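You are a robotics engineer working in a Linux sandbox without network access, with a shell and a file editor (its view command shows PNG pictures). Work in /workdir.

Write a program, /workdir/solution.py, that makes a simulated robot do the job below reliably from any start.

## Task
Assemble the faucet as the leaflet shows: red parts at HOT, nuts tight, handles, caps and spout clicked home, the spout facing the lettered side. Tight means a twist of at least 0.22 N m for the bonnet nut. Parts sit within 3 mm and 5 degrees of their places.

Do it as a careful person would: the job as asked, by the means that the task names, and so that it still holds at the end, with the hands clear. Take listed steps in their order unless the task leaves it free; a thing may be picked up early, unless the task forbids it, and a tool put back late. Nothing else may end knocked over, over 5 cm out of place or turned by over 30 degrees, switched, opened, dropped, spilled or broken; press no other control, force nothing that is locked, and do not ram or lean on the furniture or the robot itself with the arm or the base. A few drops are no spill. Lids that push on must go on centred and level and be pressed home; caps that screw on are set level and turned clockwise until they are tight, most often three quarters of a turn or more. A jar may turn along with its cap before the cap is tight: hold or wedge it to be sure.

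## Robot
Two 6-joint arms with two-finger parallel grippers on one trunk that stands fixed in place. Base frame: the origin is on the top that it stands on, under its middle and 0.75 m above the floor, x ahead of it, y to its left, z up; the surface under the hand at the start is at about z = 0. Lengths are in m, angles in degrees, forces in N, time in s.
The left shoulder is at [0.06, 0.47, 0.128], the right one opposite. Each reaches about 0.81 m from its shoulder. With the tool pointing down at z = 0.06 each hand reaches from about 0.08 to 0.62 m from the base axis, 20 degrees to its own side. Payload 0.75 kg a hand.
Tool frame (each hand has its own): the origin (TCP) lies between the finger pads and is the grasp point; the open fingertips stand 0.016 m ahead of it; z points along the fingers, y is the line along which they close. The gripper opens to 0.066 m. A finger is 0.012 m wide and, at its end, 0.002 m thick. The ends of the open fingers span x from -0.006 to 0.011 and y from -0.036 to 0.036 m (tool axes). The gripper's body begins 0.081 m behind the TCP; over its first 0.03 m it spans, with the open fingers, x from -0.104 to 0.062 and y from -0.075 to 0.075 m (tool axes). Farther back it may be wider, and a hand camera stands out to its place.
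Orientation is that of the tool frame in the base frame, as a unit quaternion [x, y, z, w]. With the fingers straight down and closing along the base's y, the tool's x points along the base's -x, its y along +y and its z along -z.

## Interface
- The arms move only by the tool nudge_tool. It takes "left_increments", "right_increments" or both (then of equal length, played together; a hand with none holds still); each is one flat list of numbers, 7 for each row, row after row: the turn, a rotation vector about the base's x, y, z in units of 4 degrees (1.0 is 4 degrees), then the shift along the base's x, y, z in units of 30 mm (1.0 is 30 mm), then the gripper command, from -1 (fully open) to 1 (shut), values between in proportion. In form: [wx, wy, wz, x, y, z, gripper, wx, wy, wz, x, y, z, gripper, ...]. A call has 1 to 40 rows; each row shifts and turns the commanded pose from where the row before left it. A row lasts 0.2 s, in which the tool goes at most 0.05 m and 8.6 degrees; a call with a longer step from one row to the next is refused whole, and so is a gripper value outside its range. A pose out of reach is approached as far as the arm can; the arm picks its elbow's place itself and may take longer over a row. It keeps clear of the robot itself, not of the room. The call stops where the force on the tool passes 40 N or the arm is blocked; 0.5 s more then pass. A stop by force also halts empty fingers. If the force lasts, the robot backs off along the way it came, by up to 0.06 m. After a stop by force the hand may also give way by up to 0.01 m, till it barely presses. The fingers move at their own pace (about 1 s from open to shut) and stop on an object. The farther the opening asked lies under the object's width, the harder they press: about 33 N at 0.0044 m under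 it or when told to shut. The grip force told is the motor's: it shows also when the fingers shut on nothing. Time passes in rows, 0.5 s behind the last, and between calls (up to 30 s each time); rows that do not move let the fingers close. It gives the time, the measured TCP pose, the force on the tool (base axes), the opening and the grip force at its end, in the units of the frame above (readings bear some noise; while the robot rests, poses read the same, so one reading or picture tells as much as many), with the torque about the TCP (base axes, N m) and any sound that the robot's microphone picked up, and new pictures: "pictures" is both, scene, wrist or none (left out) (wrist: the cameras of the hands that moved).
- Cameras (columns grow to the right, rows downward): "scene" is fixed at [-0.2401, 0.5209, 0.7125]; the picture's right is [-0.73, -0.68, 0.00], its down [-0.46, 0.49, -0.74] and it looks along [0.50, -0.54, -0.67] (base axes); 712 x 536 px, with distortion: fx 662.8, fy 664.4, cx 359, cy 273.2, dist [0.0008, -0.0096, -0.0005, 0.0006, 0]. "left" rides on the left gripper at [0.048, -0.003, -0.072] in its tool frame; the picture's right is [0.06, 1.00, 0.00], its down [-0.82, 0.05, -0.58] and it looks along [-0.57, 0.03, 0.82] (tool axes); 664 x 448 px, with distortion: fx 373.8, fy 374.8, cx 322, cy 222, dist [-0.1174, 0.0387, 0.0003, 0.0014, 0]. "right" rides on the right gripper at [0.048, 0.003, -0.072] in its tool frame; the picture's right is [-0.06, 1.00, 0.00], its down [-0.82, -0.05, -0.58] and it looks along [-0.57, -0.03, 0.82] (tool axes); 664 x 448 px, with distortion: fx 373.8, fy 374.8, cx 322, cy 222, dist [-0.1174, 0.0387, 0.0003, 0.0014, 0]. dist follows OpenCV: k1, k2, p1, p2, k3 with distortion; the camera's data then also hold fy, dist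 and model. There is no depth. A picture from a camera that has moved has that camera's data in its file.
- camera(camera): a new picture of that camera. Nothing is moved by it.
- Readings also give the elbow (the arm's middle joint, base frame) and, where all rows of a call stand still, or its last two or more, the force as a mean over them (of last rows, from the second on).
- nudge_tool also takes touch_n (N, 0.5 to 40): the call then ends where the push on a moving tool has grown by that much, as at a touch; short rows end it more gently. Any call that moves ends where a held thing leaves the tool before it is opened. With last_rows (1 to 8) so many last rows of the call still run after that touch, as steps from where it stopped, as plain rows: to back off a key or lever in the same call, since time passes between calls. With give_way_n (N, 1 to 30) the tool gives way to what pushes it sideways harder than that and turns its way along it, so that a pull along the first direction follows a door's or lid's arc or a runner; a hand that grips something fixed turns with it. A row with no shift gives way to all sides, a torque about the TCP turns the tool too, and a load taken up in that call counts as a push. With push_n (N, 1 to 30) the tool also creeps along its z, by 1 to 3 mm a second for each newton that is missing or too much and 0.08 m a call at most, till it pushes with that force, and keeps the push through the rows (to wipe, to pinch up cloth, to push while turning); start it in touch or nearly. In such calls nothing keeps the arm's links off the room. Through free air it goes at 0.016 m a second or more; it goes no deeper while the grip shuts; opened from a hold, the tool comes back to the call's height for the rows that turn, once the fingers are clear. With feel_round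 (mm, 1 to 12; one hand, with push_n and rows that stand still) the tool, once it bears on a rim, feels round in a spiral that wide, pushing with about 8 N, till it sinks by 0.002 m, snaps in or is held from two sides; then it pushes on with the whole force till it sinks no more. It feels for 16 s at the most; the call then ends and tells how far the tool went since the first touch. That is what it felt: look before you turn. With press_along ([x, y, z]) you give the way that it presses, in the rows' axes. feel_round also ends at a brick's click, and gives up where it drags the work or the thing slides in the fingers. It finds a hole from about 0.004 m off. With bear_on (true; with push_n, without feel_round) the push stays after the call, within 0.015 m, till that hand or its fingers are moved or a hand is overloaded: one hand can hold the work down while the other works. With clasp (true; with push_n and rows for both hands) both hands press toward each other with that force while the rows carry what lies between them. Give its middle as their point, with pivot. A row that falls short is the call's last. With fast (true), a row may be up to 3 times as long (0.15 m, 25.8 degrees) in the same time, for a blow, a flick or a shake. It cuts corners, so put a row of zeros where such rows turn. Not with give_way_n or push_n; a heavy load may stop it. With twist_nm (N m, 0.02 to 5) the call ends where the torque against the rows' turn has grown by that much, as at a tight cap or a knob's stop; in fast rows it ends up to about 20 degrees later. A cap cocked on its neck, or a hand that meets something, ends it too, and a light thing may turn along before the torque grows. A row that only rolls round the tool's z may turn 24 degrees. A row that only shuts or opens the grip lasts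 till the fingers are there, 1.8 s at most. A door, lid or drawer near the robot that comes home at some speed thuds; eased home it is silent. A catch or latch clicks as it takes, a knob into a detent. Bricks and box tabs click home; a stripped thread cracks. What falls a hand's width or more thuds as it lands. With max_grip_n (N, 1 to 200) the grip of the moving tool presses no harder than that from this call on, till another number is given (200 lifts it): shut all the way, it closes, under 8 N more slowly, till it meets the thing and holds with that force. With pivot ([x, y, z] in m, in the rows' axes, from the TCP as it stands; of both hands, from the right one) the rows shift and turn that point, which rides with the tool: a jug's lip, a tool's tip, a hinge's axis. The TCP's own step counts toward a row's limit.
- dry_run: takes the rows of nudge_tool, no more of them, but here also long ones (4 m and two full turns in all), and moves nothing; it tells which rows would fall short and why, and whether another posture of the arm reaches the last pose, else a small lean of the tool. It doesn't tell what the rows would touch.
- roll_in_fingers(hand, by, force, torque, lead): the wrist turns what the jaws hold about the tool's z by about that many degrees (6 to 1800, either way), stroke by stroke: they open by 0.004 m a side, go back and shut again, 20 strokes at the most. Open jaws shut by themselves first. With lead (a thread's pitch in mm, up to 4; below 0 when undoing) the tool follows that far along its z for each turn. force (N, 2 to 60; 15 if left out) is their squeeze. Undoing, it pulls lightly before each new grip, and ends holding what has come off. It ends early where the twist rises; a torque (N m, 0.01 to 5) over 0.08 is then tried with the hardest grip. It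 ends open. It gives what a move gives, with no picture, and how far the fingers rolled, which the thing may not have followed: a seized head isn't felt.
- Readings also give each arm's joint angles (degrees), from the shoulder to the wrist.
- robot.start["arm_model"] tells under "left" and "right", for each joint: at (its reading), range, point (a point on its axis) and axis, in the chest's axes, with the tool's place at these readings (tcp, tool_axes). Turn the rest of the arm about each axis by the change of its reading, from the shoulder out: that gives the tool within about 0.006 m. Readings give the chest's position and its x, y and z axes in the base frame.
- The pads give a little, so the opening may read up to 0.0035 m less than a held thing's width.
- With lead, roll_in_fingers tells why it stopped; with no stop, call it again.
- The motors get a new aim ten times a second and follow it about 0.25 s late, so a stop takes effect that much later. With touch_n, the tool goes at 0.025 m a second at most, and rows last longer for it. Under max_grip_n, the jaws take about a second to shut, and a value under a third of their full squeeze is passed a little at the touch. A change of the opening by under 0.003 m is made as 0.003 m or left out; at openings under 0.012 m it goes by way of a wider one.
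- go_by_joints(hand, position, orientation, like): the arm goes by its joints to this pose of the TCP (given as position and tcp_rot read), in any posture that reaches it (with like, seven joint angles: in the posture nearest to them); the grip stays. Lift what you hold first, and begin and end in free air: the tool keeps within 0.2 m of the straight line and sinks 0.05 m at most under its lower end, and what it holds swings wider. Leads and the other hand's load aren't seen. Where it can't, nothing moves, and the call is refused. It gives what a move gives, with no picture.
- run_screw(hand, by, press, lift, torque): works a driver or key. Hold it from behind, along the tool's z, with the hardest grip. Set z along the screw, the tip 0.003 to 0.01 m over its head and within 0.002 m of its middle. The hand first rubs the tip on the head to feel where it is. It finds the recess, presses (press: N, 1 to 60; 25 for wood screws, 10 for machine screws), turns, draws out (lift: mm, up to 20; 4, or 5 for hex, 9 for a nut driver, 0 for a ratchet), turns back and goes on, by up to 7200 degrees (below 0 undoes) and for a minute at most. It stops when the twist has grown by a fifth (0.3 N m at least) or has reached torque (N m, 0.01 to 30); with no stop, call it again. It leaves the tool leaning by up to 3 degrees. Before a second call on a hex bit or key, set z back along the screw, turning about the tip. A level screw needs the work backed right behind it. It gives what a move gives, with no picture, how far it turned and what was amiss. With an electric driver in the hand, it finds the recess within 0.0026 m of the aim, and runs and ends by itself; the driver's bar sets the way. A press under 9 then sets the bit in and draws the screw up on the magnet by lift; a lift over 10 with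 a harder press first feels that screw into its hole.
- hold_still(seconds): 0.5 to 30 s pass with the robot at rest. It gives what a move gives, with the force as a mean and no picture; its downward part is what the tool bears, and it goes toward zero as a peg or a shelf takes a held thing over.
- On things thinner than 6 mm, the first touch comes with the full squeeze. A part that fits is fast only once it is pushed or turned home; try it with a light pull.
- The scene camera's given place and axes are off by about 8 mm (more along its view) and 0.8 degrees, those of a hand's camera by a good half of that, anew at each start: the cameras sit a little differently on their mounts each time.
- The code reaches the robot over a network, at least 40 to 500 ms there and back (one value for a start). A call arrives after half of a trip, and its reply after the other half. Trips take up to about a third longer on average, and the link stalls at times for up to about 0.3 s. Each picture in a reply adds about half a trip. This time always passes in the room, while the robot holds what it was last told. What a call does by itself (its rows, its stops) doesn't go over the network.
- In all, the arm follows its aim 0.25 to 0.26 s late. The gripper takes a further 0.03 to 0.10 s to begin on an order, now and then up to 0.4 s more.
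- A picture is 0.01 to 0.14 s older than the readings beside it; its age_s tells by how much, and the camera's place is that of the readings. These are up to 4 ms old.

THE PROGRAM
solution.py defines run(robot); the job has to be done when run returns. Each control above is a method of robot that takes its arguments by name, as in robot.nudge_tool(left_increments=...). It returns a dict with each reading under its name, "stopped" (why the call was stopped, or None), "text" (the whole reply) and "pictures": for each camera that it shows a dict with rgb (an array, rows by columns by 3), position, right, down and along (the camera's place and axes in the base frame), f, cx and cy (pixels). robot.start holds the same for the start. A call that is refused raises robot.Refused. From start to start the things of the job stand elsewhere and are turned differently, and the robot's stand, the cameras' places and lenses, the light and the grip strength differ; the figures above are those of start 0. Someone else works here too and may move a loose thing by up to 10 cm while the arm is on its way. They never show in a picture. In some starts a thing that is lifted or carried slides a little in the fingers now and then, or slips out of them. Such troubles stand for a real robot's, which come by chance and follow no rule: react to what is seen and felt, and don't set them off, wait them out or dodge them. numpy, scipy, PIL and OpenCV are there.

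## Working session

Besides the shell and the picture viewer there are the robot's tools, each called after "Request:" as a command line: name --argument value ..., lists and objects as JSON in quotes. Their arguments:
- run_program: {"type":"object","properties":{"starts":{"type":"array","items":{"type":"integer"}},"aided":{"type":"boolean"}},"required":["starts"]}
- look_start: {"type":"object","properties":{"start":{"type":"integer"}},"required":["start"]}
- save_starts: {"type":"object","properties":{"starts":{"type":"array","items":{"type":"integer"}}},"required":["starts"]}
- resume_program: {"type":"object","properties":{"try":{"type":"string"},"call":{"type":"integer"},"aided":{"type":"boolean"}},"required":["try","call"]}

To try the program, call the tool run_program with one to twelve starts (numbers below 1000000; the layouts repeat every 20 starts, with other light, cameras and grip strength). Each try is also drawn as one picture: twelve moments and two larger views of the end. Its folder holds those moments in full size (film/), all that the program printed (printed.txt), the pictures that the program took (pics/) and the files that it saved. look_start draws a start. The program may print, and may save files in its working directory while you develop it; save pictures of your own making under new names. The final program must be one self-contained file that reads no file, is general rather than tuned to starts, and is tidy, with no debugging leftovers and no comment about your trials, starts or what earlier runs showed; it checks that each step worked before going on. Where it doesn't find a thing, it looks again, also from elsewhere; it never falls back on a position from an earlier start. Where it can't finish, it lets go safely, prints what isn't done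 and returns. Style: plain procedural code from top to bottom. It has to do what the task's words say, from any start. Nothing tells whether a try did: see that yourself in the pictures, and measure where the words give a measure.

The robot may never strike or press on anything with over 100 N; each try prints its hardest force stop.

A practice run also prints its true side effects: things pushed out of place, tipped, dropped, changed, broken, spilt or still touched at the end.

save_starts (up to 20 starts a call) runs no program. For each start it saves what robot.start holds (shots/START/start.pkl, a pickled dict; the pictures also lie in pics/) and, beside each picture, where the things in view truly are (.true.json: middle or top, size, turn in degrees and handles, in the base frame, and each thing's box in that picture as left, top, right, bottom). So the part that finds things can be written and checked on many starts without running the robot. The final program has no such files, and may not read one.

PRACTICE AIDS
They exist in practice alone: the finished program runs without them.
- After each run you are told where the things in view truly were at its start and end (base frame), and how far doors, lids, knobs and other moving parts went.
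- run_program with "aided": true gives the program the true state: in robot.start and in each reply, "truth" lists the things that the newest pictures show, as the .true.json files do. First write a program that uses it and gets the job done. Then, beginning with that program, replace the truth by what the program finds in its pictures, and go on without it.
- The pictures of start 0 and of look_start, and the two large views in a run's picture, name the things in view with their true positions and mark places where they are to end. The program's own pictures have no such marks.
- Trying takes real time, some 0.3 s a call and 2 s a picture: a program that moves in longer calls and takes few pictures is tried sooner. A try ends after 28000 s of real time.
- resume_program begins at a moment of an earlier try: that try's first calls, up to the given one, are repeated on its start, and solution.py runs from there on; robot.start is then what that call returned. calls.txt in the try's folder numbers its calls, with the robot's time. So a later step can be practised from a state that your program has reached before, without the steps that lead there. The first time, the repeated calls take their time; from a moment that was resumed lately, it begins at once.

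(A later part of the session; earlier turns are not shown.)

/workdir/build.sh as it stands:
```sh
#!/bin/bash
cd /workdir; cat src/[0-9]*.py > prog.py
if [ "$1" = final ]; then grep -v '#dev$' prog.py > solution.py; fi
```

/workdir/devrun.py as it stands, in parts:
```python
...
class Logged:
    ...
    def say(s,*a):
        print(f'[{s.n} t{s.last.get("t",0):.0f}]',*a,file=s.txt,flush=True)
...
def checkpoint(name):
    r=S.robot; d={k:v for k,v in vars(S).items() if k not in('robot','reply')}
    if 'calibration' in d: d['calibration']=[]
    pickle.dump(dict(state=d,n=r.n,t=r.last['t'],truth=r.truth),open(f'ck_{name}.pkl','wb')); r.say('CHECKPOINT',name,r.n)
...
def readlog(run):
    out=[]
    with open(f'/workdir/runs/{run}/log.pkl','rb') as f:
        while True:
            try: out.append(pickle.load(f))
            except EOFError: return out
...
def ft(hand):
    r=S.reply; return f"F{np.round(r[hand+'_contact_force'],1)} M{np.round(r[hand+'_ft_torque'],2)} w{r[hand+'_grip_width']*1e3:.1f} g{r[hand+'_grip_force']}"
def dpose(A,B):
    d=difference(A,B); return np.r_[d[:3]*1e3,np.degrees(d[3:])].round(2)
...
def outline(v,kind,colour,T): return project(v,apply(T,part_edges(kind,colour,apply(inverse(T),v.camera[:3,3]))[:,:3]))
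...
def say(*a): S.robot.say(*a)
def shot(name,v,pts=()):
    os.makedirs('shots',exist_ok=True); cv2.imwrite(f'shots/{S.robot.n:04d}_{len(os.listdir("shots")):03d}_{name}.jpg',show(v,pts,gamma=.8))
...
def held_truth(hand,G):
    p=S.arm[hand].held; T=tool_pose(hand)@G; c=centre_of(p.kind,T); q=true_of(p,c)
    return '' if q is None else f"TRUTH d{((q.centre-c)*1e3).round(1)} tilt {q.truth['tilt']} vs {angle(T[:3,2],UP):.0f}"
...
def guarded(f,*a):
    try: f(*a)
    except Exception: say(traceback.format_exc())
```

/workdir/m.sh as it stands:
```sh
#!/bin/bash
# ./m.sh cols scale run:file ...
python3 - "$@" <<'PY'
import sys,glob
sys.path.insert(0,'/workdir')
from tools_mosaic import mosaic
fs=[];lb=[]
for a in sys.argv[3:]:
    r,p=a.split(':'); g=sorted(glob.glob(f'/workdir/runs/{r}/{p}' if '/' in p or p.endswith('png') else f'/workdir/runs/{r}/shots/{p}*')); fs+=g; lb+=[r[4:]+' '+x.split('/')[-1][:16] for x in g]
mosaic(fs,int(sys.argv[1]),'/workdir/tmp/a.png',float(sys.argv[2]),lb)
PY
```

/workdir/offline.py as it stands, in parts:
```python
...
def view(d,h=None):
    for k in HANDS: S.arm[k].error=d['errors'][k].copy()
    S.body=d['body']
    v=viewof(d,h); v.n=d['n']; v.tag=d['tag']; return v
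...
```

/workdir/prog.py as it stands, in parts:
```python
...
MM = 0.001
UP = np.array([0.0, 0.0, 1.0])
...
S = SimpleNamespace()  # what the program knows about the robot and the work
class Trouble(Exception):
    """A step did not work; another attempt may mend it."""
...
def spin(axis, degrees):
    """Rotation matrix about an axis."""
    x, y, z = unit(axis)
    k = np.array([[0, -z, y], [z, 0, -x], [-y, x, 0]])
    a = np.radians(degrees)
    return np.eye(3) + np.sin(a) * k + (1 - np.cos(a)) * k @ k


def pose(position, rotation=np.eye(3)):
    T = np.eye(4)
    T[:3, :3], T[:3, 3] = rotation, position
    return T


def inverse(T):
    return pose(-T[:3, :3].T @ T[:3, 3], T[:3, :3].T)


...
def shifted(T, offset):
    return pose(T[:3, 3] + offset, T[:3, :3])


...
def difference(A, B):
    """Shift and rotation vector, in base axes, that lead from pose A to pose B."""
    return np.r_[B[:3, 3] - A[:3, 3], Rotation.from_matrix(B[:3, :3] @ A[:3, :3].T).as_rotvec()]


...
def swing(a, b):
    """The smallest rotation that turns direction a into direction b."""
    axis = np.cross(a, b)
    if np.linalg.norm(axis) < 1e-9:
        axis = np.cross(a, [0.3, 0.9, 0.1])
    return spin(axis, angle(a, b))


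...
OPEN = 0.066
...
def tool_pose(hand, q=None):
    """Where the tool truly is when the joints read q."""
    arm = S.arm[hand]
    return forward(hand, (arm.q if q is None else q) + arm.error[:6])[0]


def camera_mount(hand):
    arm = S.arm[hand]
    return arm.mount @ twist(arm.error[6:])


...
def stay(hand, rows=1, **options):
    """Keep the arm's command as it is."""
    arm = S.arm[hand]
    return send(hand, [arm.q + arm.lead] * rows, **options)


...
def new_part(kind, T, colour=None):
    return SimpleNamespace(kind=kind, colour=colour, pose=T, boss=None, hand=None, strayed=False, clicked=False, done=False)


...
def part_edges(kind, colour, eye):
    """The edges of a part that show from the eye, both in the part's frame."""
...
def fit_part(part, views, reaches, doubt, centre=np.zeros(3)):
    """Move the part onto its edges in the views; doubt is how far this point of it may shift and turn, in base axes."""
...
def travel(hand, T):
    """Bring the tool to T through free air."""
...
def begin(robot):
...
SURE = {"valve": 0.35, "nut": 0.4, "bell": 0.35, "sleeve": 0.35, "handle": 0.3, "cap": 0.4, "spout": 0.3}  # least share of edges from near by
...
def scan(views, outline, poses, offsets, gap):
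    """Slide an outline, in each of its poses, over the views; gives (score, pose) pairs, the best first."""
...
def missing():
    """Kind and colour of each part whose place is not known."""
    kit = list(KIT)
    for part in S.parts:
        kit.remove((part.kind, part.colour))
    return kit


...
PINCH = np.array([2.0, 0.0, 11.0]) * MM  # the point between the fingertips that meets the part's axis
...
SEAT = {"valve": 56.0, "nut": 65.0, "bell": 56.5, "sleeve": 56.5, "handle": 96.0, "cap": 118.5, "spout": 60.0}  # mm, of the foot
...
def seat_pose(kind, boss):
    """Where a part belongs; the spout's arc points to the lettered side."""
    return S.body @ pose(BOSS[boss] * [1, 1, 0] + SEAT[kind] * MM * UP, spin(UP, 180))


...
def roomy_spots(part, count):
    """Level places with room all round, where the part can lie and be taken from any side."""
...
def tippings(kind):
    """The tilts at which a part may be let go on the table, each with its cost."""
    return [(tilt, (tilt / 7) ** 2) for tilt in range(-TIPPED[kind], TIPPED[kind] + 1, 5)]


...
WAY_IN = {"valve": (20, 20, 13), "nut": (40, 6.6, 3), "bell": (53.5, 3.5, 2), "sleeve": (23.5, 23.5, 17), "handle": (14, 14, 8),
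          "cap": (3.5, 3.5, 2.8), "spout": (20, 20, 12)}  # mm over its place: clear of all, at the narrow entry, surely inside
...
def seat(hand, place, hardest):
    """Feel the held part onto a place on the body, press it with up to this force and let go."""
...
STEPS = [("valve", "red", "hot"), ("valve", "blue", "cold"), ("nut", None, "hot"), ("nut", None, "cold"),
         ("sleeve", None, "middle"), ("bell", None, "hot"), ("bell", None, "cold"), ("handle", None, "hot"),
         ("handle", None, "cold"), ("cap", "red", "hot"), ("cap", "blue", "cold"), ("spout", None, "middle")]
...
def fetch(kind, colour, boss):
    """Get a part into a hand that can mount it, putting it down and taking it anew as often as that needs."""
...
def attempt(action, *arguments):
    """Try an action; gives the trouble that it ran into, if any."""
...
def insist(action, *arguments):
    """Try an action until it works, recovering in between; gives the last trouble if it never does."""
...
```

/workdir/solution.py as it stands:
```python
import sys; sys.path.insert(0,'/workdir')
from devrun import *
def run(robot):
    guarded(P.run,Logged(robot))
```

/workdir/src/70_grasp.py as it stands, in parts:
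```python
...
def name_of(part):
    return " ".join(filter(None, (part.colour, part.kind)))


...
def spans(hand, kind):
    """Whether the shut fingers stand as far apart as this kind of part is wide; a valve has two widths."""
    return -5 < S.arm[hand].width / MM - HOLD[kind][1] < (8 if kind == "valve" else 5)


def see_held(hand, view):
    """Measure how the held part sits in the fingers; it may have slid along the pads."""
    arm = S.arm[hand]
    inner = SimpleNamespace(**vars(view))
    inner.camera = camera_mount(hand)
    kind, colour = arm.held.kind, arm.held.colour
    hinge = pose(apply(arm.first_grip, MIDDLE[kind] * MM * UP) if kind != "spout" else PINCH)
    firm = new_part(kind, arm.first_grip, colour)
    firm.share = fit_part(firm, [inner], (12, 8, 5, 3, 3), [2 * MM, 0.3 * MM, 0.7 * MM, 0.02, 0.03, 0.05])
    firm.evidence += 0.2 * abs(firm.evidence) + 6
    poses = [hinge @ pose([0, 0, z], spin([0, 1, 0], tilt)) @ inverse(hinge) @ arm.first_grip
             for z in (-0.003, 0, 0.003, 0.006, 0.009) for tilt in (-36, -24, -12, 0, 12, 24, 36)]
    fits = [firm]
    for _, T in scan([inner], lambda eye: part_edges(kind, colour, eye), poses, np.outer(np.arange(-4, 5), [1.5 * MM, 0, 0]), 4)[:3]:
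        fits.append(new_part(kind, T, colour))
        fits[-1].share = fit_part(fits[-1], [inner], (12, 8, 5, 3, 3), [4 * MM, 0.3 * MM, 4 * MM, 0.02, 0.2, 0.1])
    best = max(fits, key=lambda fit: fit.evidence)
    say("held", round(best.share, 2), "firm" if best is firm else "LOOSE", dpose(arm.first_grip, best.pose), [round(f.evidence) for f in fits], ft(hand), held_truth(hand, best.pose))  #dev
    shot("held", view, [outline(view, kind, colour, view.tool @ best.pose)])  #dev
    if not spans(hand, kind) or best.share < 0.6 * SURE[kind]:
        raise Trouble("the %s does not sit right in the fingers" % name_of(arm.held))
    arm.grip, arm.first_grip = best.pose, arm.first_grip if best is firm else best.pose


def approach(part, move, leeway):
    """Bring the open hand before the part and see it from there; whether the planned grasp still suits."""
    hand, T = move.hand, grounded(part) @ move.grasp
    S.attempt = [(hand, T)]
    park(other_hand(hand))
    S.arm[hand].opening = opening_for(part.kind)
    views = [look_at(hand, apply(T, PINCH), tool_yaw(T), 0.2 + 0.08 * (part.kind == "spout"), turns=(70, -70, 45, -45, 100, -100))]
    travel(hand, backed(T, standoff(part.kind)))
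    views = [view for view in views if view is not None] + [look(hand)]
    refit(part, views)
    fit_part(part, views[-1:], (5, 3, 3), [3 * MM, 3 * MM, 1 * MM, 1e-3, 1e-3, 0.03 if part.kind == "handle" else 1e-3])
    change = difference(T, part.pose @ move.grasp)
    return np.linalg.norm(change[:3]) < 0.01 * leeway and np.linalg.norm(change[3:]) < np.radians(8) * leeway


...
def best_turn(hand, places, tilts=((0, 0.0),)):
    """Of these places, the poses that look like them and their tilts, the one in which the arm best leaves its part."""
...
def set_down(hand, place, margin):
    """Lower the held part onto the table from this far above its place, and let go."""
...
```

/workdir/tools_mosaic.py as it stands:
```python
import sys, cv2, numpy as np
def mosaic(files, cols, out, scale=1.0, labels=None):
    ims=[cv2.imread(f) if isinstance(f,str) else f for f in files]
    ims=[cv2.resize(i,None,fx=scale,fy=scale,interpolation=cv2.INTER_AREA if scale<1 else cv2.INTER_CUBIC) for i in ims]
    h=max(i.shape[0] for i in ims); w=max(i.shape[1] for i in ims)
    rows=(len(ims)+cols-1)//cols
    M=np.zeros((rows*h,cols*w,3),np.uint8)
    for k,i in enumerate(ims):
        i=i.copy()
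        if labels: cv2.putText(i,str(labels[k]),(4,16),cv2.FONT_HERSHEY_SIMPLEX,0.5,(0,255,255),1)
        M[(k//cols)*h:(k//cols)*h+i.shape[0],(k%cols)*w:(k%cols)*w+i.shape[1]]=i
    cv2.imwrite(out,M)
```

```bash
cd /workdir; python3 - <<'EOF'
p='src/70_grasp.py'; s=open(p).read()
old=s[s.index("def see_held("):s.index("def approach(")]
new='''def see_held(hand, view):
    """Measure how the held part sits in the fingers; it may have slid down the pads or swung between them."""
    arm = S.arm[hand]
    kind, colour = arm.held.kind, arm.held.colour
    plumb = pose(PINCH, swing(UP, -view.tool[2, :3] * [1, 0, 1]))
    inner, before = SimpleNamespace(**vars(view)), inverse(plumb) @ arm.first_grip
    inner.camera, hinge = inverse(plumb) @ camera_mount(hand), inverse(before)[:3, 3]
    firm = new_part(kind, before, colour)
    firm.share = fit_part(firm, [inner], (12, 8, 5, 3, 3), [2 * MM, 0.3 * MM, 0.7 * MM, 0.02, 0.03, 0.05], hinge)
    firm.evidence += 0.2 * abs(firm.evidence) + 6
    poses = [pose([0, 0, slide * MM], spin([0, 1, 0], tilt)) @ before
             for slide in (-3, 0, 3, 6, 9) for tilt in (-36, -24, -12, -6, 0, 6, 12, 24, 36)]
    fits = [firm]
    for _, T in scan([inner], lambda eye: part_edges(kind, colour, eye), poses, np.outer(np.arange(-2, 3), [1.2 * MM, 0, 0]), 4)[:4]:
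        fit = new_part(kind, T, colour)
        fit.share = fit_part(fit, [inner], (12, 8, 5, 3, 3), [1.2 * MM, 0.3 * MM, 3 * MM, 0.02, 0.15, 0.1], hinge)
        fit.evidence -= np.abs(difference(before @ pose(hinge), fit.pose @ pose(hinge))) @ [1 / MM, 0, 1 / MM, 0, 11, 0]
        fits.append(fit)
    best = max(fits, key=lambda fit: fit.evidence)
    say("held", round(best.share, 2), "firm" if best is firm else "LOOSE", dpose(before @ pose(hinge), best.pose @ pose(hinge)), [round(f.evidence) for f in fits], ft(hand), held_truth(hand, plumb @ best.pose))  #dev
    shot("held", view, [outline(view, kind, colour, view.tool @ plumb @ best.pose)])  #dev
    if not spans(hand, kind) or best.share < 0.6 * SURE[kind]:
        raise Trouble("the %s does not sit right in the fingers" % name_of(arm.held))
    arm.grip = plumb @ best.pose
    if best is not firm:
        arm.first_grip = arm.grip


'''
s=s.replace(old,new); open(p,'w').write(s)
EOF
./build.sh; cat > solution_drop.py <<'EOF'
import sys; sys.path.insert(0,'/workdir')
from devrun import *
import os
D=dict(left=None)
gv,cg,tk=P.grip_value,P.check_grip,P.take
def grip_value(hand):
    if D['left'] is not None and S.arm[hand].held is not None:
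        D['left']-=1
        if D['left']<0: return float(np.clip(1-2*(S.arm[hand].width+0.012)/OPEN,-1,1))
    return gv(hand)
def check_grip(hand):
    if D['left'] is not None and D['left']<-1:
        D['left']=None; say('DROPPED at',(tool_pose(hand)[:3,3]*1e3).round()); stay(hand,3); stay(hand,3)
        p=S.arm[hand].held
        if p is not None: say('not dropped')
    cg(hand)
P.grip_value,P.check_grip=grip_value,check_grip
def one(kind,colour,boss):
    hand=P.fetch(kind,colour,boss); part=S.arm[hand].held
    if D['left'] is not None:
        T=best_turn(hand,[seat_pose(kind,boss)])@inverse(S.arm[hand].grip)
        travel(hand,shifted(T,(WAY_IN[kind][0]+18)*MM*UP)); D['left']=-5; stay(hand,3)
    say('IN HAND',name_of(part),held_truth(hand,S.arm[hand].grip))
    if kind=='spout': seat(hand,seat_pose('spout','middle'),6); return
    places=[pose(p) for p in roomy_spots(part,8)]
    set_down(hand,best_turn(hand,places,tippings(kind)),0.011)
    part.boss='none'; SEAT
def main(robot):
    begin(robot); insist(first_look); checkpoint('found')
    rng=np.random.default_rng(int(robot.start['left_position'][0]*1e4))
    for k in (4,5,2,7,9,0,6,3,8,11):
        kind,colour,boss=STEPS[k]
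        say('=== TEST',kind,colour); insist(note_table); D['left']=int(rng.choice([1,2,3,8,11,14,18]))
        S.spoilt=[]; tr=attempt(one,kind,colour,boss)
        for _ in range(4):
            if tr is not None: tr=attempt(recover) or attempt(one,kind,colour,boss)
        say('=== OUTCOME',kind,tr); D['left']=None
        if tr is not None:
            insist(recover)
            if (kind,colour) in missing(): p=new_part(kind,pose([-1,0,0]),colour); p.boss='none'; S.parts.append(p)
        checkpoint('test%d'%k)
    say('END')
def run(robot):
    guarded(main,Logged(robot))
EOF
grep -n "part.boss\|\.boss" src/*.py | cut -c1-150
```

```text
src/40_body.py:26:        stack = sorted((part for part in S.parts if part.boss == name and part.kind != "sleeve"), key=lambda part: SEAT[part.kind])
src/60_find.py:103:    points, solids = table_points(), obstacles(without=[part for part in S.parts if part.boss is None])
src/70_grasp.py:121:    arm.held, part.hand, part.boss = part, hand, None
src/75_mount.py:37:        if part.boss is not None:
src/75_mount.py:147:    home = seat_pose(part.kind, part.boss)
src/75_mount.py:155:    home, fits = seat_pose(part.kind, part.boss), []
src/75_mount.py:172:        home = seat_pose(part.kind, part.boss)
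src/90_main.py:73:    return [part for part in S.parts if (part.kind, part.colour, part.boss) == (kind, colour, None)]
src/90_main.py:78:    neighbours = [other for other in S.parts if other.boss is None and other.kind != "spout"
src/90_main.py:120:    part = next((part for part in S.parts if (part.kind, part.boss) == (kind, boss)), None)
src/90_main.py:125:        part.boss = boss
src/90_main.py:136:        part.boss = None
```

```bash
cd /workdir; sed -i "s/part.boss='none'; SEAT/part.boss='none'/" solution_drop.py; cp solution_drop.py solution.py
```

```text
(no output)
```

Request:
run_program --starts '[2]' --aided true

```text
start 2: the program ran to its end; ended at 1992 s after 864 calls; force stops 0; side effects: none; picture: runs/028_start2/film.png
truly, at the start (base frame, m): faucet body middle [0.31, -0.07, 0.04], turned -90.0 degrees; hot valve middle [0.426, 0.242, 0.035], turned -157.0 degrees; bell cover middle [0.221, 0.191, 0.026], turned -163.0 degrees; cold valve middle [0.362, 0.224, 0.035], turned 146.0 degrees; bell cover middle [0.256, 0.281, 0.026], turned 6.0 degrees; spout sleeve middle [0.221, -0.33, 0.017], turned 49.0 degrees; bonnet nut middle [0.355, 0.128, 0.016], turned -19.0 degrees; cross handle middle [0.351, -0.303, 0.021], turned 174.0 degrees; hot index cap middle [0.277, -0.334, 0.015], turned -92.0 degrees; bonnet nut middle [0.329, 0.297, 0.016], turned 18.0 degrees; cross handle middle [0.362, -0.439, 0.021], turned -45.0 degrees; cold index cap middle [0.237, -0.252, 0.015], turned 41.0 degrees; gooseneck spout middle [0.452, -0.332, 0.104], turned -2.0 degrees; faucet valve board middle [0.345, 0.228, 0.004], turned -83.0 degrees; faucet trim board middle [0.361, -0.352, 0.015], turned -92.0 degrees; faucet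 leaflet middle [0.617, -0.045, 0.133], turned -91.0 degrees
truly, at the end (base frame, m): faucet body middle [0.31, -0.07, 0.04], turned -90.0 degrees; hot valve middle [0.433, 0.157, 0.035], turned -132.0 degrees; bell cover middle [0.189, -0.122, 0.018], turned 106.0 degrees; cold valve middle [0.362, 0.224, 0.035], turned 146.0 degrees; bell cover middle [0.271, 0.141, 0.026], turned -2.0 degrees; spout sleeve middle [0.148, -0.18, 0.012], turned 48.0 degrees; bonnet nut middle [0.307, 0.032, 0.079], turned -49.0 degrees; cross handle middle [0.28, -0.326, 0.021], turned -179.0 degrees; hot index cap middle [0.148, -0.066, 0.007], turned 42.0 degrees; bonnet nut middle [0.459, 0.474, 0.008], turned 63.0 degrees; cross handle middle [0.283, -0.424, 0.021], turned 0.0 degrees; cold index cap middle [0.236, -0.252, 0.015], turned 42.0 degrees; gooseneck spout middle [0.501, -0.307, 0.027], turned -33.0 degrees; faucet valve board middle [0.345, 0.228, 0.004], turned -83.0 degrees; faucet trim board middle [0.361, -0.352, 0.015], turned -92.0 degrees; salt mill middle [0.69, -0.6, 0.09], turned -90.0 degrees
```

```bash
cd /workdir; grep -E "===|TROUBLE|DROPPED|IN HAND|examine|changes|PLAN|refit|Traceback|Error|LOOSE" runs/028_start2/dev.txt | sed 's/  */ /g; s/\[ /[/g; s/ t[0-9]*\]//; s/np.float64//g; s/array//g; s/\.0,/,/g; s/\.0\]/]/g; s/\., /,/g' | cut -c1-200
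```

```text
[55 === TEST sleeve None
[57 PLAN sleeve middle right 2.4 tilt 10 at [222. -327. 3.] to None
[61 refit sleeve 0.67 [5.13 -1.26 1.51 -1.49 -15.1 -1.56] tilt 15 TRUTH d[1.2 -0.3 0.9] tilt 16
[61 PLAN sleeve middle right 2.9 tilt 5 at [227. -328. 5.] to None
[66 refit sleeve 0.69 [0.54 1.6 -0.1 2.93 -0.43 -1.53] tilt 16 TRUTH d[1. -1.2 0.5] tilt 16
[73 DROPPED at [312. -68. 122.]
[74 TROUBLE the sleeve slipped out of the fingers check_grip < check_grip < send < stay < check_grip < send
[76 changes [[200, -296, 18], [208, -324, 18], [244, -260, 18], [248, -288, 18], [540, -396, 18]]
[82 examine [200. -296. 18.] [('sleeve', (1.17), (0.81), ([252,-286,20.]), 0, 'TRUTH d[0.9 -0.4 -0.4] tilt 0')]
[82 PLAN sleeve middle right 2.6 tilt 10 at [252. -286. 8.] to None
[86 refit sleeve 0.66 [0.16 -0.16 -0.72 0. -0. 0.16] tilt 0 TRUTH d[0.7 -0.3 0.3] tilt 0
[92 IN HAND sleeve TRUTH d[1.6 0.7 0. ] tilt 0 vs 0
[100 === OUTCOME sleeve None
[100 === TEST bell None
[102 PLAN bell hot left 2.5 tilt 15 at [218. 193. 8.] to None
[106 refit bell 0.65 [-0.32 -0.8 -0.33 -0. 0.01 -0.75] tilt 0 TRUTH d[1.5 0.8 0.7] tilt 0
[111 DROPPED at [219. 192. 83.]
[112 TROUBLE the bell slipped out of the fingers check_grip < check_grip < send < stay < check_grip < send
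[112 PLAN bell hot left 2.5 tilt 15 at [251. 283. 10.] to None
[116 refit bell 0.61 [-0.49 -0.15 -1.06 -0. -0. 3.07] tilt 0 TRUTH d[2.6 0.5 -0.1] tilt 0
[122 IN HAND bell TRUTH d[2.6 0.7 0.3] tilt 0 vs 1
[128 === OUTCOME bell None
[128 === TEST nut None
[130 PLAN nut hot left 1.9 tilt 15 at [353. 132. 9.] to None
[134 refit nut 0.81 [0.36 -1.01 -0.76 0. 0. -16.4 ] tilt 0 TRUTH d[0.8 -0.2 -0.3] tilt 0
[142 DROPPED at [309. 29. 141.]
[143 TROUBLE the nut slipped out of the fingers check_grip < check_grip < send < stay < check_grip < send
[143 PLAN nut hot left 2.5 tilt 15 at [323. 300. 10.] to None
[147 refit nut 0.74 [-0.13 -0.11 -0.96 -0. -0. 5.62] tilt 0 TRUTH d[3.1 -0.4 -0.6] tilt 0
[152 IN HAND nut TRUTH d[2.1 0.9 1.1] tilt 0 vs 0
[158 === OUTCOME nut None
[158 === TEST handle None
[160 PLAN handle hot right 8.2 tilt 20 at [353. -299. 8.] to None
[164 refit handle 0.54 [0.15 -0.57 0.34 0. -0. 0.43] tilt 0 TRUTH d[0.2 -0.4 0.1] tilt 0
[170 DROPPED at [350. -301. 88.]
[171 TROUBLE the handle slipped out of the fingers check_grip < check_grip < send < stay < check_grip < send
[171 PLAN handle hot right 8.3 tilt 20 at [369. -437. 3.] to None
[175 refit handle 0.54 [-2.54 2.09 4.39 -0. -0. 0.23] tilt 0 TRUTH d[0.9 -0.9 0.9] tilt 0
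[181 IN HAND handle TRUTH d[0.9 -0.4 1.7] tilt 1 vs 1
[187 === OUTCOME handle None
[187 === TEST cap red
[189 PLAN red cap hot right 8.0 tilt 17 at [282. -331. 9.] to None
[194 refit red cap 0.78 [-1.63 -0.71 -0.87 -7.15 12.2 2.13] tilt 0 TRUTH d[0.6 -0.4 -0.2] tilt 0
[194 PLAN red cap hot right 6.9 tilt 25 at [280. -331. 8.] to None
[198 refit red cap 0.89 [0.02 -0.05 -0.38 -0. -0. -8.18] tilt 0 TRUTH d[0.8 -0.4 0.5] tilt 0
[205 DROPPED at [278. -335. 76.]
[206 TROUBLE the red cap slipped out of the fingers check_grip < check_grip < send < stay < check_grip < send
[208 changes [[264, -320, 18]]
[214 examine [264. -320. 18.] [('red cap', (1.04), (0.88), ([279,-331,14.]), 13, 'TRUTH d[0.4 -0.4 -0.3] tilt 0'), ('handle', (0.42), (0.3), ([279,-331,12.]), 10, 'TRUTH d[72.3 29.3 9.3] tilt 0'), ('n
[214 PLAN red cap hot right 6.8 tilt 14 at [280. -331. 8.] to None
[219 refit red cap 0.78 [-1.83 0.07 -0.67 5.06 12.67 -44.64] tilt 0 TRUTH d[0.6 -0.5 0.2] tilt 0
[219 PLAN red cap hot right 7.0 tilt 25 at [278. -331. 8.] to None
[223 refit red cap 0.89 [0.14 -0.27 -0.09 0. -0. -6.63] tilt 0 TRUTH d[0.6 -0.2 0.5] tilt 0
[230 IN HAND red cap TRUTH d[0.5 -0.3 0.7] tilt 0 vs 0
[236 === OUTCOME cap None
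[236 === TEST valve red
[238 PLAN red valve hot left 4.2 tilt 15 at [421. 247. 10.] to None
[242 refit red valve 0.67 [0.75 -0.35 -1.18 0. -0. -0.06] tilt 0 TRUTH d[2.4 -0.6 -0.4] tilt 0
[252 DROPPED at [421. 245. 103.]
[253 TROUBLE the red valve slipped out of the fingers check_grip < check_grip < send < stay < check_grip < send
[255 changes []
[261 examine [423. 244. 0.] [('red valve', (0.96), (0.74), ([420,246,28.]), 0, 'TRUTH d[2.3 -1.5 -1.9] tilt 0'), ('handle', (0.4), (0.26), ([421,246,20.]), 180, 'TRUTH d[-68.8 -548.3 1.1] tilt 0'), ('
[261 PLAN red valve hot left 4.3 tilt 15 at [420. 246. 10.] to None
[265 refit red valve 0.7 [-0.05 -0.19 -0.59 -0.02 -0. 176.93] tilt 0 TRUTH d[2.3 -1.3 -1.3] tilt 0
[273 IN HAND red valve TRUTH d[2.1 -1.5 -0.5] tilt 1 vs 1
[280 === OUTCOME valve None
[280 === TEST bell None
[283 changes []
[289 examine [423. 244. 0.] [('bell', (0.36), (0.38), ([457,177,31.]), 82, 'TRUTH d[-187.8 -33.7 -5.3] tilt 0'), ('handle', (0.34), (0.23), ([449,163,32.]), 86, 'TRUTH d[-97.1 -464.5 -10.8] tilt 0'), 
[320 examine [351. -301. 20.] [('handle', (0.95), (0.54), ([352,-301,21.]), 0, 'TRUTH d[0.1 -0.5 -0. ] tilt 0'), ('bell', (0.37), (0.24), ([348,-304,25.]), 88, 'TRUTH d[-77.5 446.5 0.6] tilt 0'), ('nu
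[327 examine [217. 195. 25.] [('bell', (1.15), (0.76), ([217,195,27.]), 0, 'TRUTH d[1.7 0.1 -1.2] tilt 0'), ('nut', (0.23), (0.29), ([219,190,25.]), 0, 'TRUTH d[88. -154.8 54.2] tilt 24')]
[327 PLAN bell cold left 9.8 tilt 10 at [217. 195. 10.] to [192. 0. 0.]
[331 refit bell 0.71 [0.06 -0.25 -1.54 0. 0. -3.27] tilt 0 TRUTH d[1.6 0.3 0.3] tilt 0
[339 DROPPED at [190. 0. 75.]
[340 TROUBLE the bell slipped out of the fingers check_grip < check_grip < send < stay < check_grip < send
[342 changes [[216, 80, 18], [220, 228, 18], [228, 200, 18]]
[348 examine [216. 80. 18.] [('bell', (1.2), (0.79), ([215,68,18.]), 0, 'TRUTH d[0.3 0.4 -0.7] tilt 0'), ('bell', (0.22), (0.33), ([219,263,27.]), 95, 'TRUTH d[51.2 -119.9 -1. ] tilt 0'), ('nut', (0.1
[348 PLAN bell cold right 7.8 tilt 10 at [215. 68. 1.] to None
[353 refit bell 0.54 [1.17 1.43 0.57 0. -0. 18.45] tilt 0 TRUTH d[-0.8 -1.1 -1.3] tilt 0
[364 IN HAND bell TRUTH d[-1.1 -0.3 -1.2] tilt 1 vs 1
[370 === OUTCOME bell None
[370 === TEST nut None
[373 changes []
[379 examine [191. 1. 0.] [('nut', (0.16), (0.33), ([267,34,63.]), 90, 'TRUTH d[40.3 0.9 15.7] tilt 24'), ('nut', (0.11), (0.19), ([198,-85,21.]), 154, 'TRUTH d[108.6 119.9 58.4] tilt 24'), ('nut', (0
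[434 TROUBLE no nut is to be seen search < fetch < one < attempt
[436 changes []
[442 examine [191. 1. 0.] [('nut', (0.17), (0.24), ([191,-92,16.]), 28, 'TRUTH d[116.4 127.1 62.7] tilt 24'), ('nut', (0.15), (0.32), ([267,34,62.]), 90, 'TRUTH d[40.2 1. 16.8] tilt 24'), ('nut', (0.0
[497 TROUBLE no nut is to be seen search < fetch < one < attempt
[499 changes []
[505 examine [191. 1. 0.] [('nut', (0.11), (0.19), ([199,-86,20.]), 156, 'TRUTH d[107.9 120.7 59. ] tilt 24'), ('nut', (0.1), (0.31), ([265,34,65.]), 88, 'TRUTH d[41.7 0.7 14.5] tilt 24'), ('nut', (0.
[566 examine [344. -13. 67.] [('nut', (0.11), (0.19), ([343,-3,83.]), 99, 'TRUTH d[-36.2 37.8 -3.7] tilt 24')]
[566 TROUBLE no nut is to be seen search < fetch < one < attempt
[568 changes []
[574 examine [191. 1. 0.] [('nut', (0.17), (0.24), ([193,-100,16.]), 20, 'TRUTH d[114.1 135.2 62.9] tilt 24'), ('nut', (0.17), (0.34), ([267,34,63.]), 90, 'TRUTH d[40. 0.8 16.2] tilt 24'), ('nut', (0.
[629 TROUBLE no nut is to be seen search < fetch < one < attempt
[631 changes []
[637 examine [191. 1. 0.] [('nut', (0.17), (0.23), ([192,-100,17.]), 19, 'TRUTH d[114.7 135. 62.3] tilt 24'), ('nut', (0.16), (0.35), ([267,34,63.]), 90, 'TRUTH d[40.3 1.1 16.4] tilt 24'), ('nut', (0.
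[692 TROUBLE no nut is to be seen search < fetch < one < attempt
[692 === OUTCOME nut no nut is to be seen
[692 === TEST handle None
[694 PLAN handle cold right 0.3 tilt 0 at [352. -301. 8.] to None
[698 refit handle 0.52 [-0.26 -0.55 -0. -3.59 -1.22 0.01] tilt 4 TRUTH d[0.6 -0.7 0. ] tilt 0
[703 DROPPED at [350. -297. 88.]
[704 TROUBLE the handle slipped out of the fingers check_grip < check_grip < send < stay < check_grip < send
[706 changes [[348, -288, 18]]
[712 examine [348. -288. 18.] [('handle', (0.93), (0.52), ([349,-302,22.]), 0, 'TRUTH d[0.1 -0.4 -1. ] tilt 0')]
[712 PLAN handle cold right 0.3 tilt 5 at [349. -302. 9.] to None
[716 refit handle 0.52 [-0.08 0.33 -1.7 -0. -0. 0.38] tilt 0 TRUTH d[0.2 -0.7 0.7] tilt 0
[722 held 0.53 LOOSE [-1.11 -0.13 5.59 0.36 3.91 -0.23] [-1, 10, 14, 9, 15] F[-0.4 -0.1 -4. ] M[0.06 -0.02 0.02] w19.3 g28.2 TRUTH d[-1.1 -1.2 4.1] tilt 1 vs 4
[722 IN HAND handle TRUTH d[-1.1 -1.2 4.1] tilt 1 vs 4
[728 === OUTCOME handle None
[728 === TEST spout None
[730 PLAN spout middle right 14.5 tilt 8 at [457. -277. 10.] to None
[734 refit spout 0.62 [0.04 0.43 0.94 -0.27 -0.03 0.69] tilt 2 TRUTH d[0.5 -1.3 0.1] tilt 3
[743 DROPPED at [312. -67. 236.]
[744 TROUBLE the spout slipped out of the fingers check_grip < check_grip < send < stay < check_grip < send
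[746 changes [[528, -332, 18], [580, -536, 18], [492, -368, 18], [464, -216, 18], [520, -484, 18], [444, -324, 18], [476, -324, 18], [284, -324, 18], [224, -240, 18]]
[752 examine [528. -332. 18.] [('spout', (0.41), (0.42), ([472,-241,23.]), 87, 'TRUTH d[102.3 -106.8 0.7] tilt 97'), ('spout', (0.27), (0.24), ([490,-448,20.]), 93, 'TRUTH d[65.6 80.1 12. ] tilt 97'),
[758 examine [580. -536. 18.] [('spout', (0.73), (0.66), ([544,-340,21.]), 91, 'TRUTH d[37.2 70.2 5.2] tilt 97'), ('spout', (0.35), (0.36), ([498,-467,17.]), 98, 'TRUTH d[79. 205.4 19.3] tilt 97')]
[758 PLAN spout middle right 18.6 tilt 12 at [570. -345. 21.] to [430. -374. 26.]
[762 refit spout 0.19 [1.71 0.93 1.83 3.69 -8.16 -8.7 ] tilt 98 TRUTH d[37.3 53.1 19.3] tilt 97
[762 TROUBLE the spout is not where it was refit < approach < fetch < one < attempt
[764 changes [[532, -324, 18], [492, -368, 18], [468, -224, 18], [520, -484, 18], [444, -324, 18], [476, -324, 18], [544, -396, 18], [284, -324, 18], [224, -240, 18]]
[770 examine [532. -324. 18.] [('spout', (0.59), (0.41), ([475,-226,24.]), 88, 'TRUTH d[-3.2 0.2 2. ] tilt 97'), ('spout', (0.19), (0.29), ([463,-366,19.]), 90, 'TRUTH d[123.7 75. 1.4] tilt 97'), ('sp
[770 TROUBLE no hand can take the spout as it lies next_move < fetch < one < attempt
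[772 changes [[532, -324, 18], [496, -372, 18], [464, -212, 18], [444, -324, 18], [520, -484, 18], [476, -324, 18], [284, -324, 18], [224, -240, 18]]
[778 examine [532. -324. 18.] [('spout', (0.36), (0.36), ([471,-224,25.]), 89, 'TRUTH d[-0.6 -2.1 2.6] tilt 97'), ('spout', (0.31), (0.33), ([467,-371,26.]), 91, 'TRUTH d[118.5 88.6 -2.6] tilt 97'), (
[784 examine [464. -212. 18.] [('spout', (0.46), (0.36), ([558,-337,23.]), 86, 'TRUTH d[-19.4 110.8 -0.8] tilt 97'), ('spout', (0.3), (0.35), ([478,-227,27.]), 91, 'TRUTH d[-6. 1.2 0.7] tilt 97'), ('s
[790 examine [444. -324. 18.] [('spout', (0.34), (0.36), ([473,-226,25.]), 87, 'TRUTH d[-2.4 0.4 1.3] tilt 97'), ('spout', (0.26), (0.24), ([477,-371,22.]), 87, 'TRUTH d[-19.4 -0.3 -0.8] tilt 97'), ('
[796 examine [520. -484. 18.] [('spout', (0.78), (0.74), ([462,-319,20.]), 93, 'TRUTH d[116.2 55.9 10.1] tilt 97'), ('spout', (0.48), (0.45), ([452,-372,22.]), 89, 'TRUTH d[86.1 -6.6 3.1] tilt 97'), (
[796 PLAN spout middle right 15.4 tilt 45 at [488. -322. 21.] to None
[800 refit spout 0.22 [-0.02 -1.66 4.91 -19.43 -4.65 -8.16] tilt 100 TRUTH d[120.2 44.1 3.5] tilt 97
[800 TROUBLE the spout is not where it was refit < approach < fetch < one < attempt
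[802 changes [[532, -324, 18], [492, -368, 18], [468, -224, 18], [520, -484, 18], [444, -324, 18], [476, -324, 18], [464, -280, 18], [284, -324, 18], [224, -240, 18]]
[808 examine [532. -324. 18.] [('spout', (0.39), (0.38), ([470,-225,27.]), 89, 'TRUTH d[-0.4 -1.7 1.8] tilt 97'), ('spout', (0.25), (0.28), ([466,-366,26.]), 89, 'TRUTH d[118.8 86.3 0.7] tilt 97'), ('
[814 examine [468. -224. 18.] [('spout', (0.34), (0.32), ([451,-384,22.]), 83, 'TRUTH d[91.6 8.5 -1.2] tilt 97'), ('spout', (0.32), (0.35), ([478,-228,22.]), 88, 'TRUTH d[-5.2 2.9 2.7] tilt 97'), ('sp
[820 examine [520. -484. 18.] [('spout', (0.46), (0.43), ([454,-368,22.]), 88, 'TRUTH d[85.3 -9.9 6.1] tilt 97'), ('spout', (0.44), (0.59), ([465,-295,20.]), 92, 'TRUTH d[120.2 14.4 9.6] tilt 97'), ('
[826 examine [444. -324. 18.] [('spout', (0.29), (0.31), ([473,-231,25.]), 89, 'TRUTH d[-3.9 3.7 2.5] tilt 97'), ('spout', (0.28), (0.28), ([457,-352,22.]), 87, 'TRUTH d[81.3 -26.7 1.8] tilt 97'), ('s
[832 examine [284. -324. 18.] [('spout', (0.47), (0.48), ([500,-213,21.]), 93, 'TRUTH d[-23.6 -10.6 9. ] tilt 97'), ('spout', (0.38), (0.3), ([457,-266,20.]), 87, 'TRUTH d[-12.8 -92.5 7.2] tilt 97'), 
[838 examine [462. -319. 0.] [('spout', (0.36), (0.38), ([478,-227,21.]), 84, 'TRUTH d[-3.9 2. 2.6] tilt 97'), ('spout', (0.3), (0.24), ([478,-377,21.]), 87, 'TRUTH d[72.6 4.9 3.9] tilt 97'), ('spout'
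[864 Traceback (most recent call last):
AttributeError: 'types.SimpleNamespace' object has no attribute 'odd'
```

```bash
cd /workdir; cat > tmp/t.py <<'EOF'
from offline import *
for d in sorted(glob.glob('runs/02[4567]_*')):
    L=readlog(d[5:])
    for i,r in enumerate(L):
        if 'left the tool' in str(r.get('stopped')):
            h='left' if 'left hand' in r['stopped'] else 'right'
            j=i-1
            while L[j].get(h+'_grip_force',0)>10: j-=1
            w=L[j+1][h+'_grip_width']
            print(d[5:],i,h,'w',w,'grasp at',L[j+1][h+'_position'],'dt %.1f'%(r['t']-L[j+1]['t']),'calls',i-j-1,'stop at',r[h+'_position'],r.get('heard'),[L[k][h+'_grip_width'] for k in range(j+1,i+1)][-4:])
EOF
python3 - < tmp/t.py; ./m.sh 3 0.66 028_start2:0770 028_start2:0796
```

```text
025_start19 644 left w 0.0475 grasp at [0.4856, 0.2903, 0.0286] dt 54.4 calls 24 stop at [0.1758, -0.0285, 0.104] thud [0.0474, 0.0474, 0.0474, 0.0189]
025_start19 779 left w 0.0194 grasp at [0.2, 0.0338, 0.0338] dt 1.4 calls 1 stop at [0.1999, 0.0333, 0.0794] None [0.0194, 0.0]
026_start27 610 left w 0.0474 grasp at [0.435, 0.224, 0.0305] dt 1.4 calls 1 stop at [0.4344, 0.2223, 0.0795] None [0.0474, 0.0234]
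026_start34 312 left w 0.037 grasp at [0.345, 0.3018, 0.0256] dt 5.4 calls 3 stop at [0.3455, 0.2253, 0.1431] thud [0.037, 0.037, 0.037, 0.0]
026_start34 651 right w 0.0197 grasp at [0.3662, -0.3003, 0.041] dt 4.1 calls 3 stop at [0.3697, -0.2905, 0.1489] None [0.0197, 0.0197, 0.0197, 0.0]
026_start35 323 left w 0.0371 grasp at [0.348, 0.1923, 0.027] dt 1.4 calls 1 stop at [0.3476, 0.1925, 0.0765] None [0.0371, 0.0122]
026_start38 312 right w 0.0369 grasp at [0.1785, 0.0118, 0.0264] dt 4.5 calls 3 stop at [0.1946, 0.0074, 0.1901] thud [0.0369, 0.0369, 0.0369, 0.0]
```

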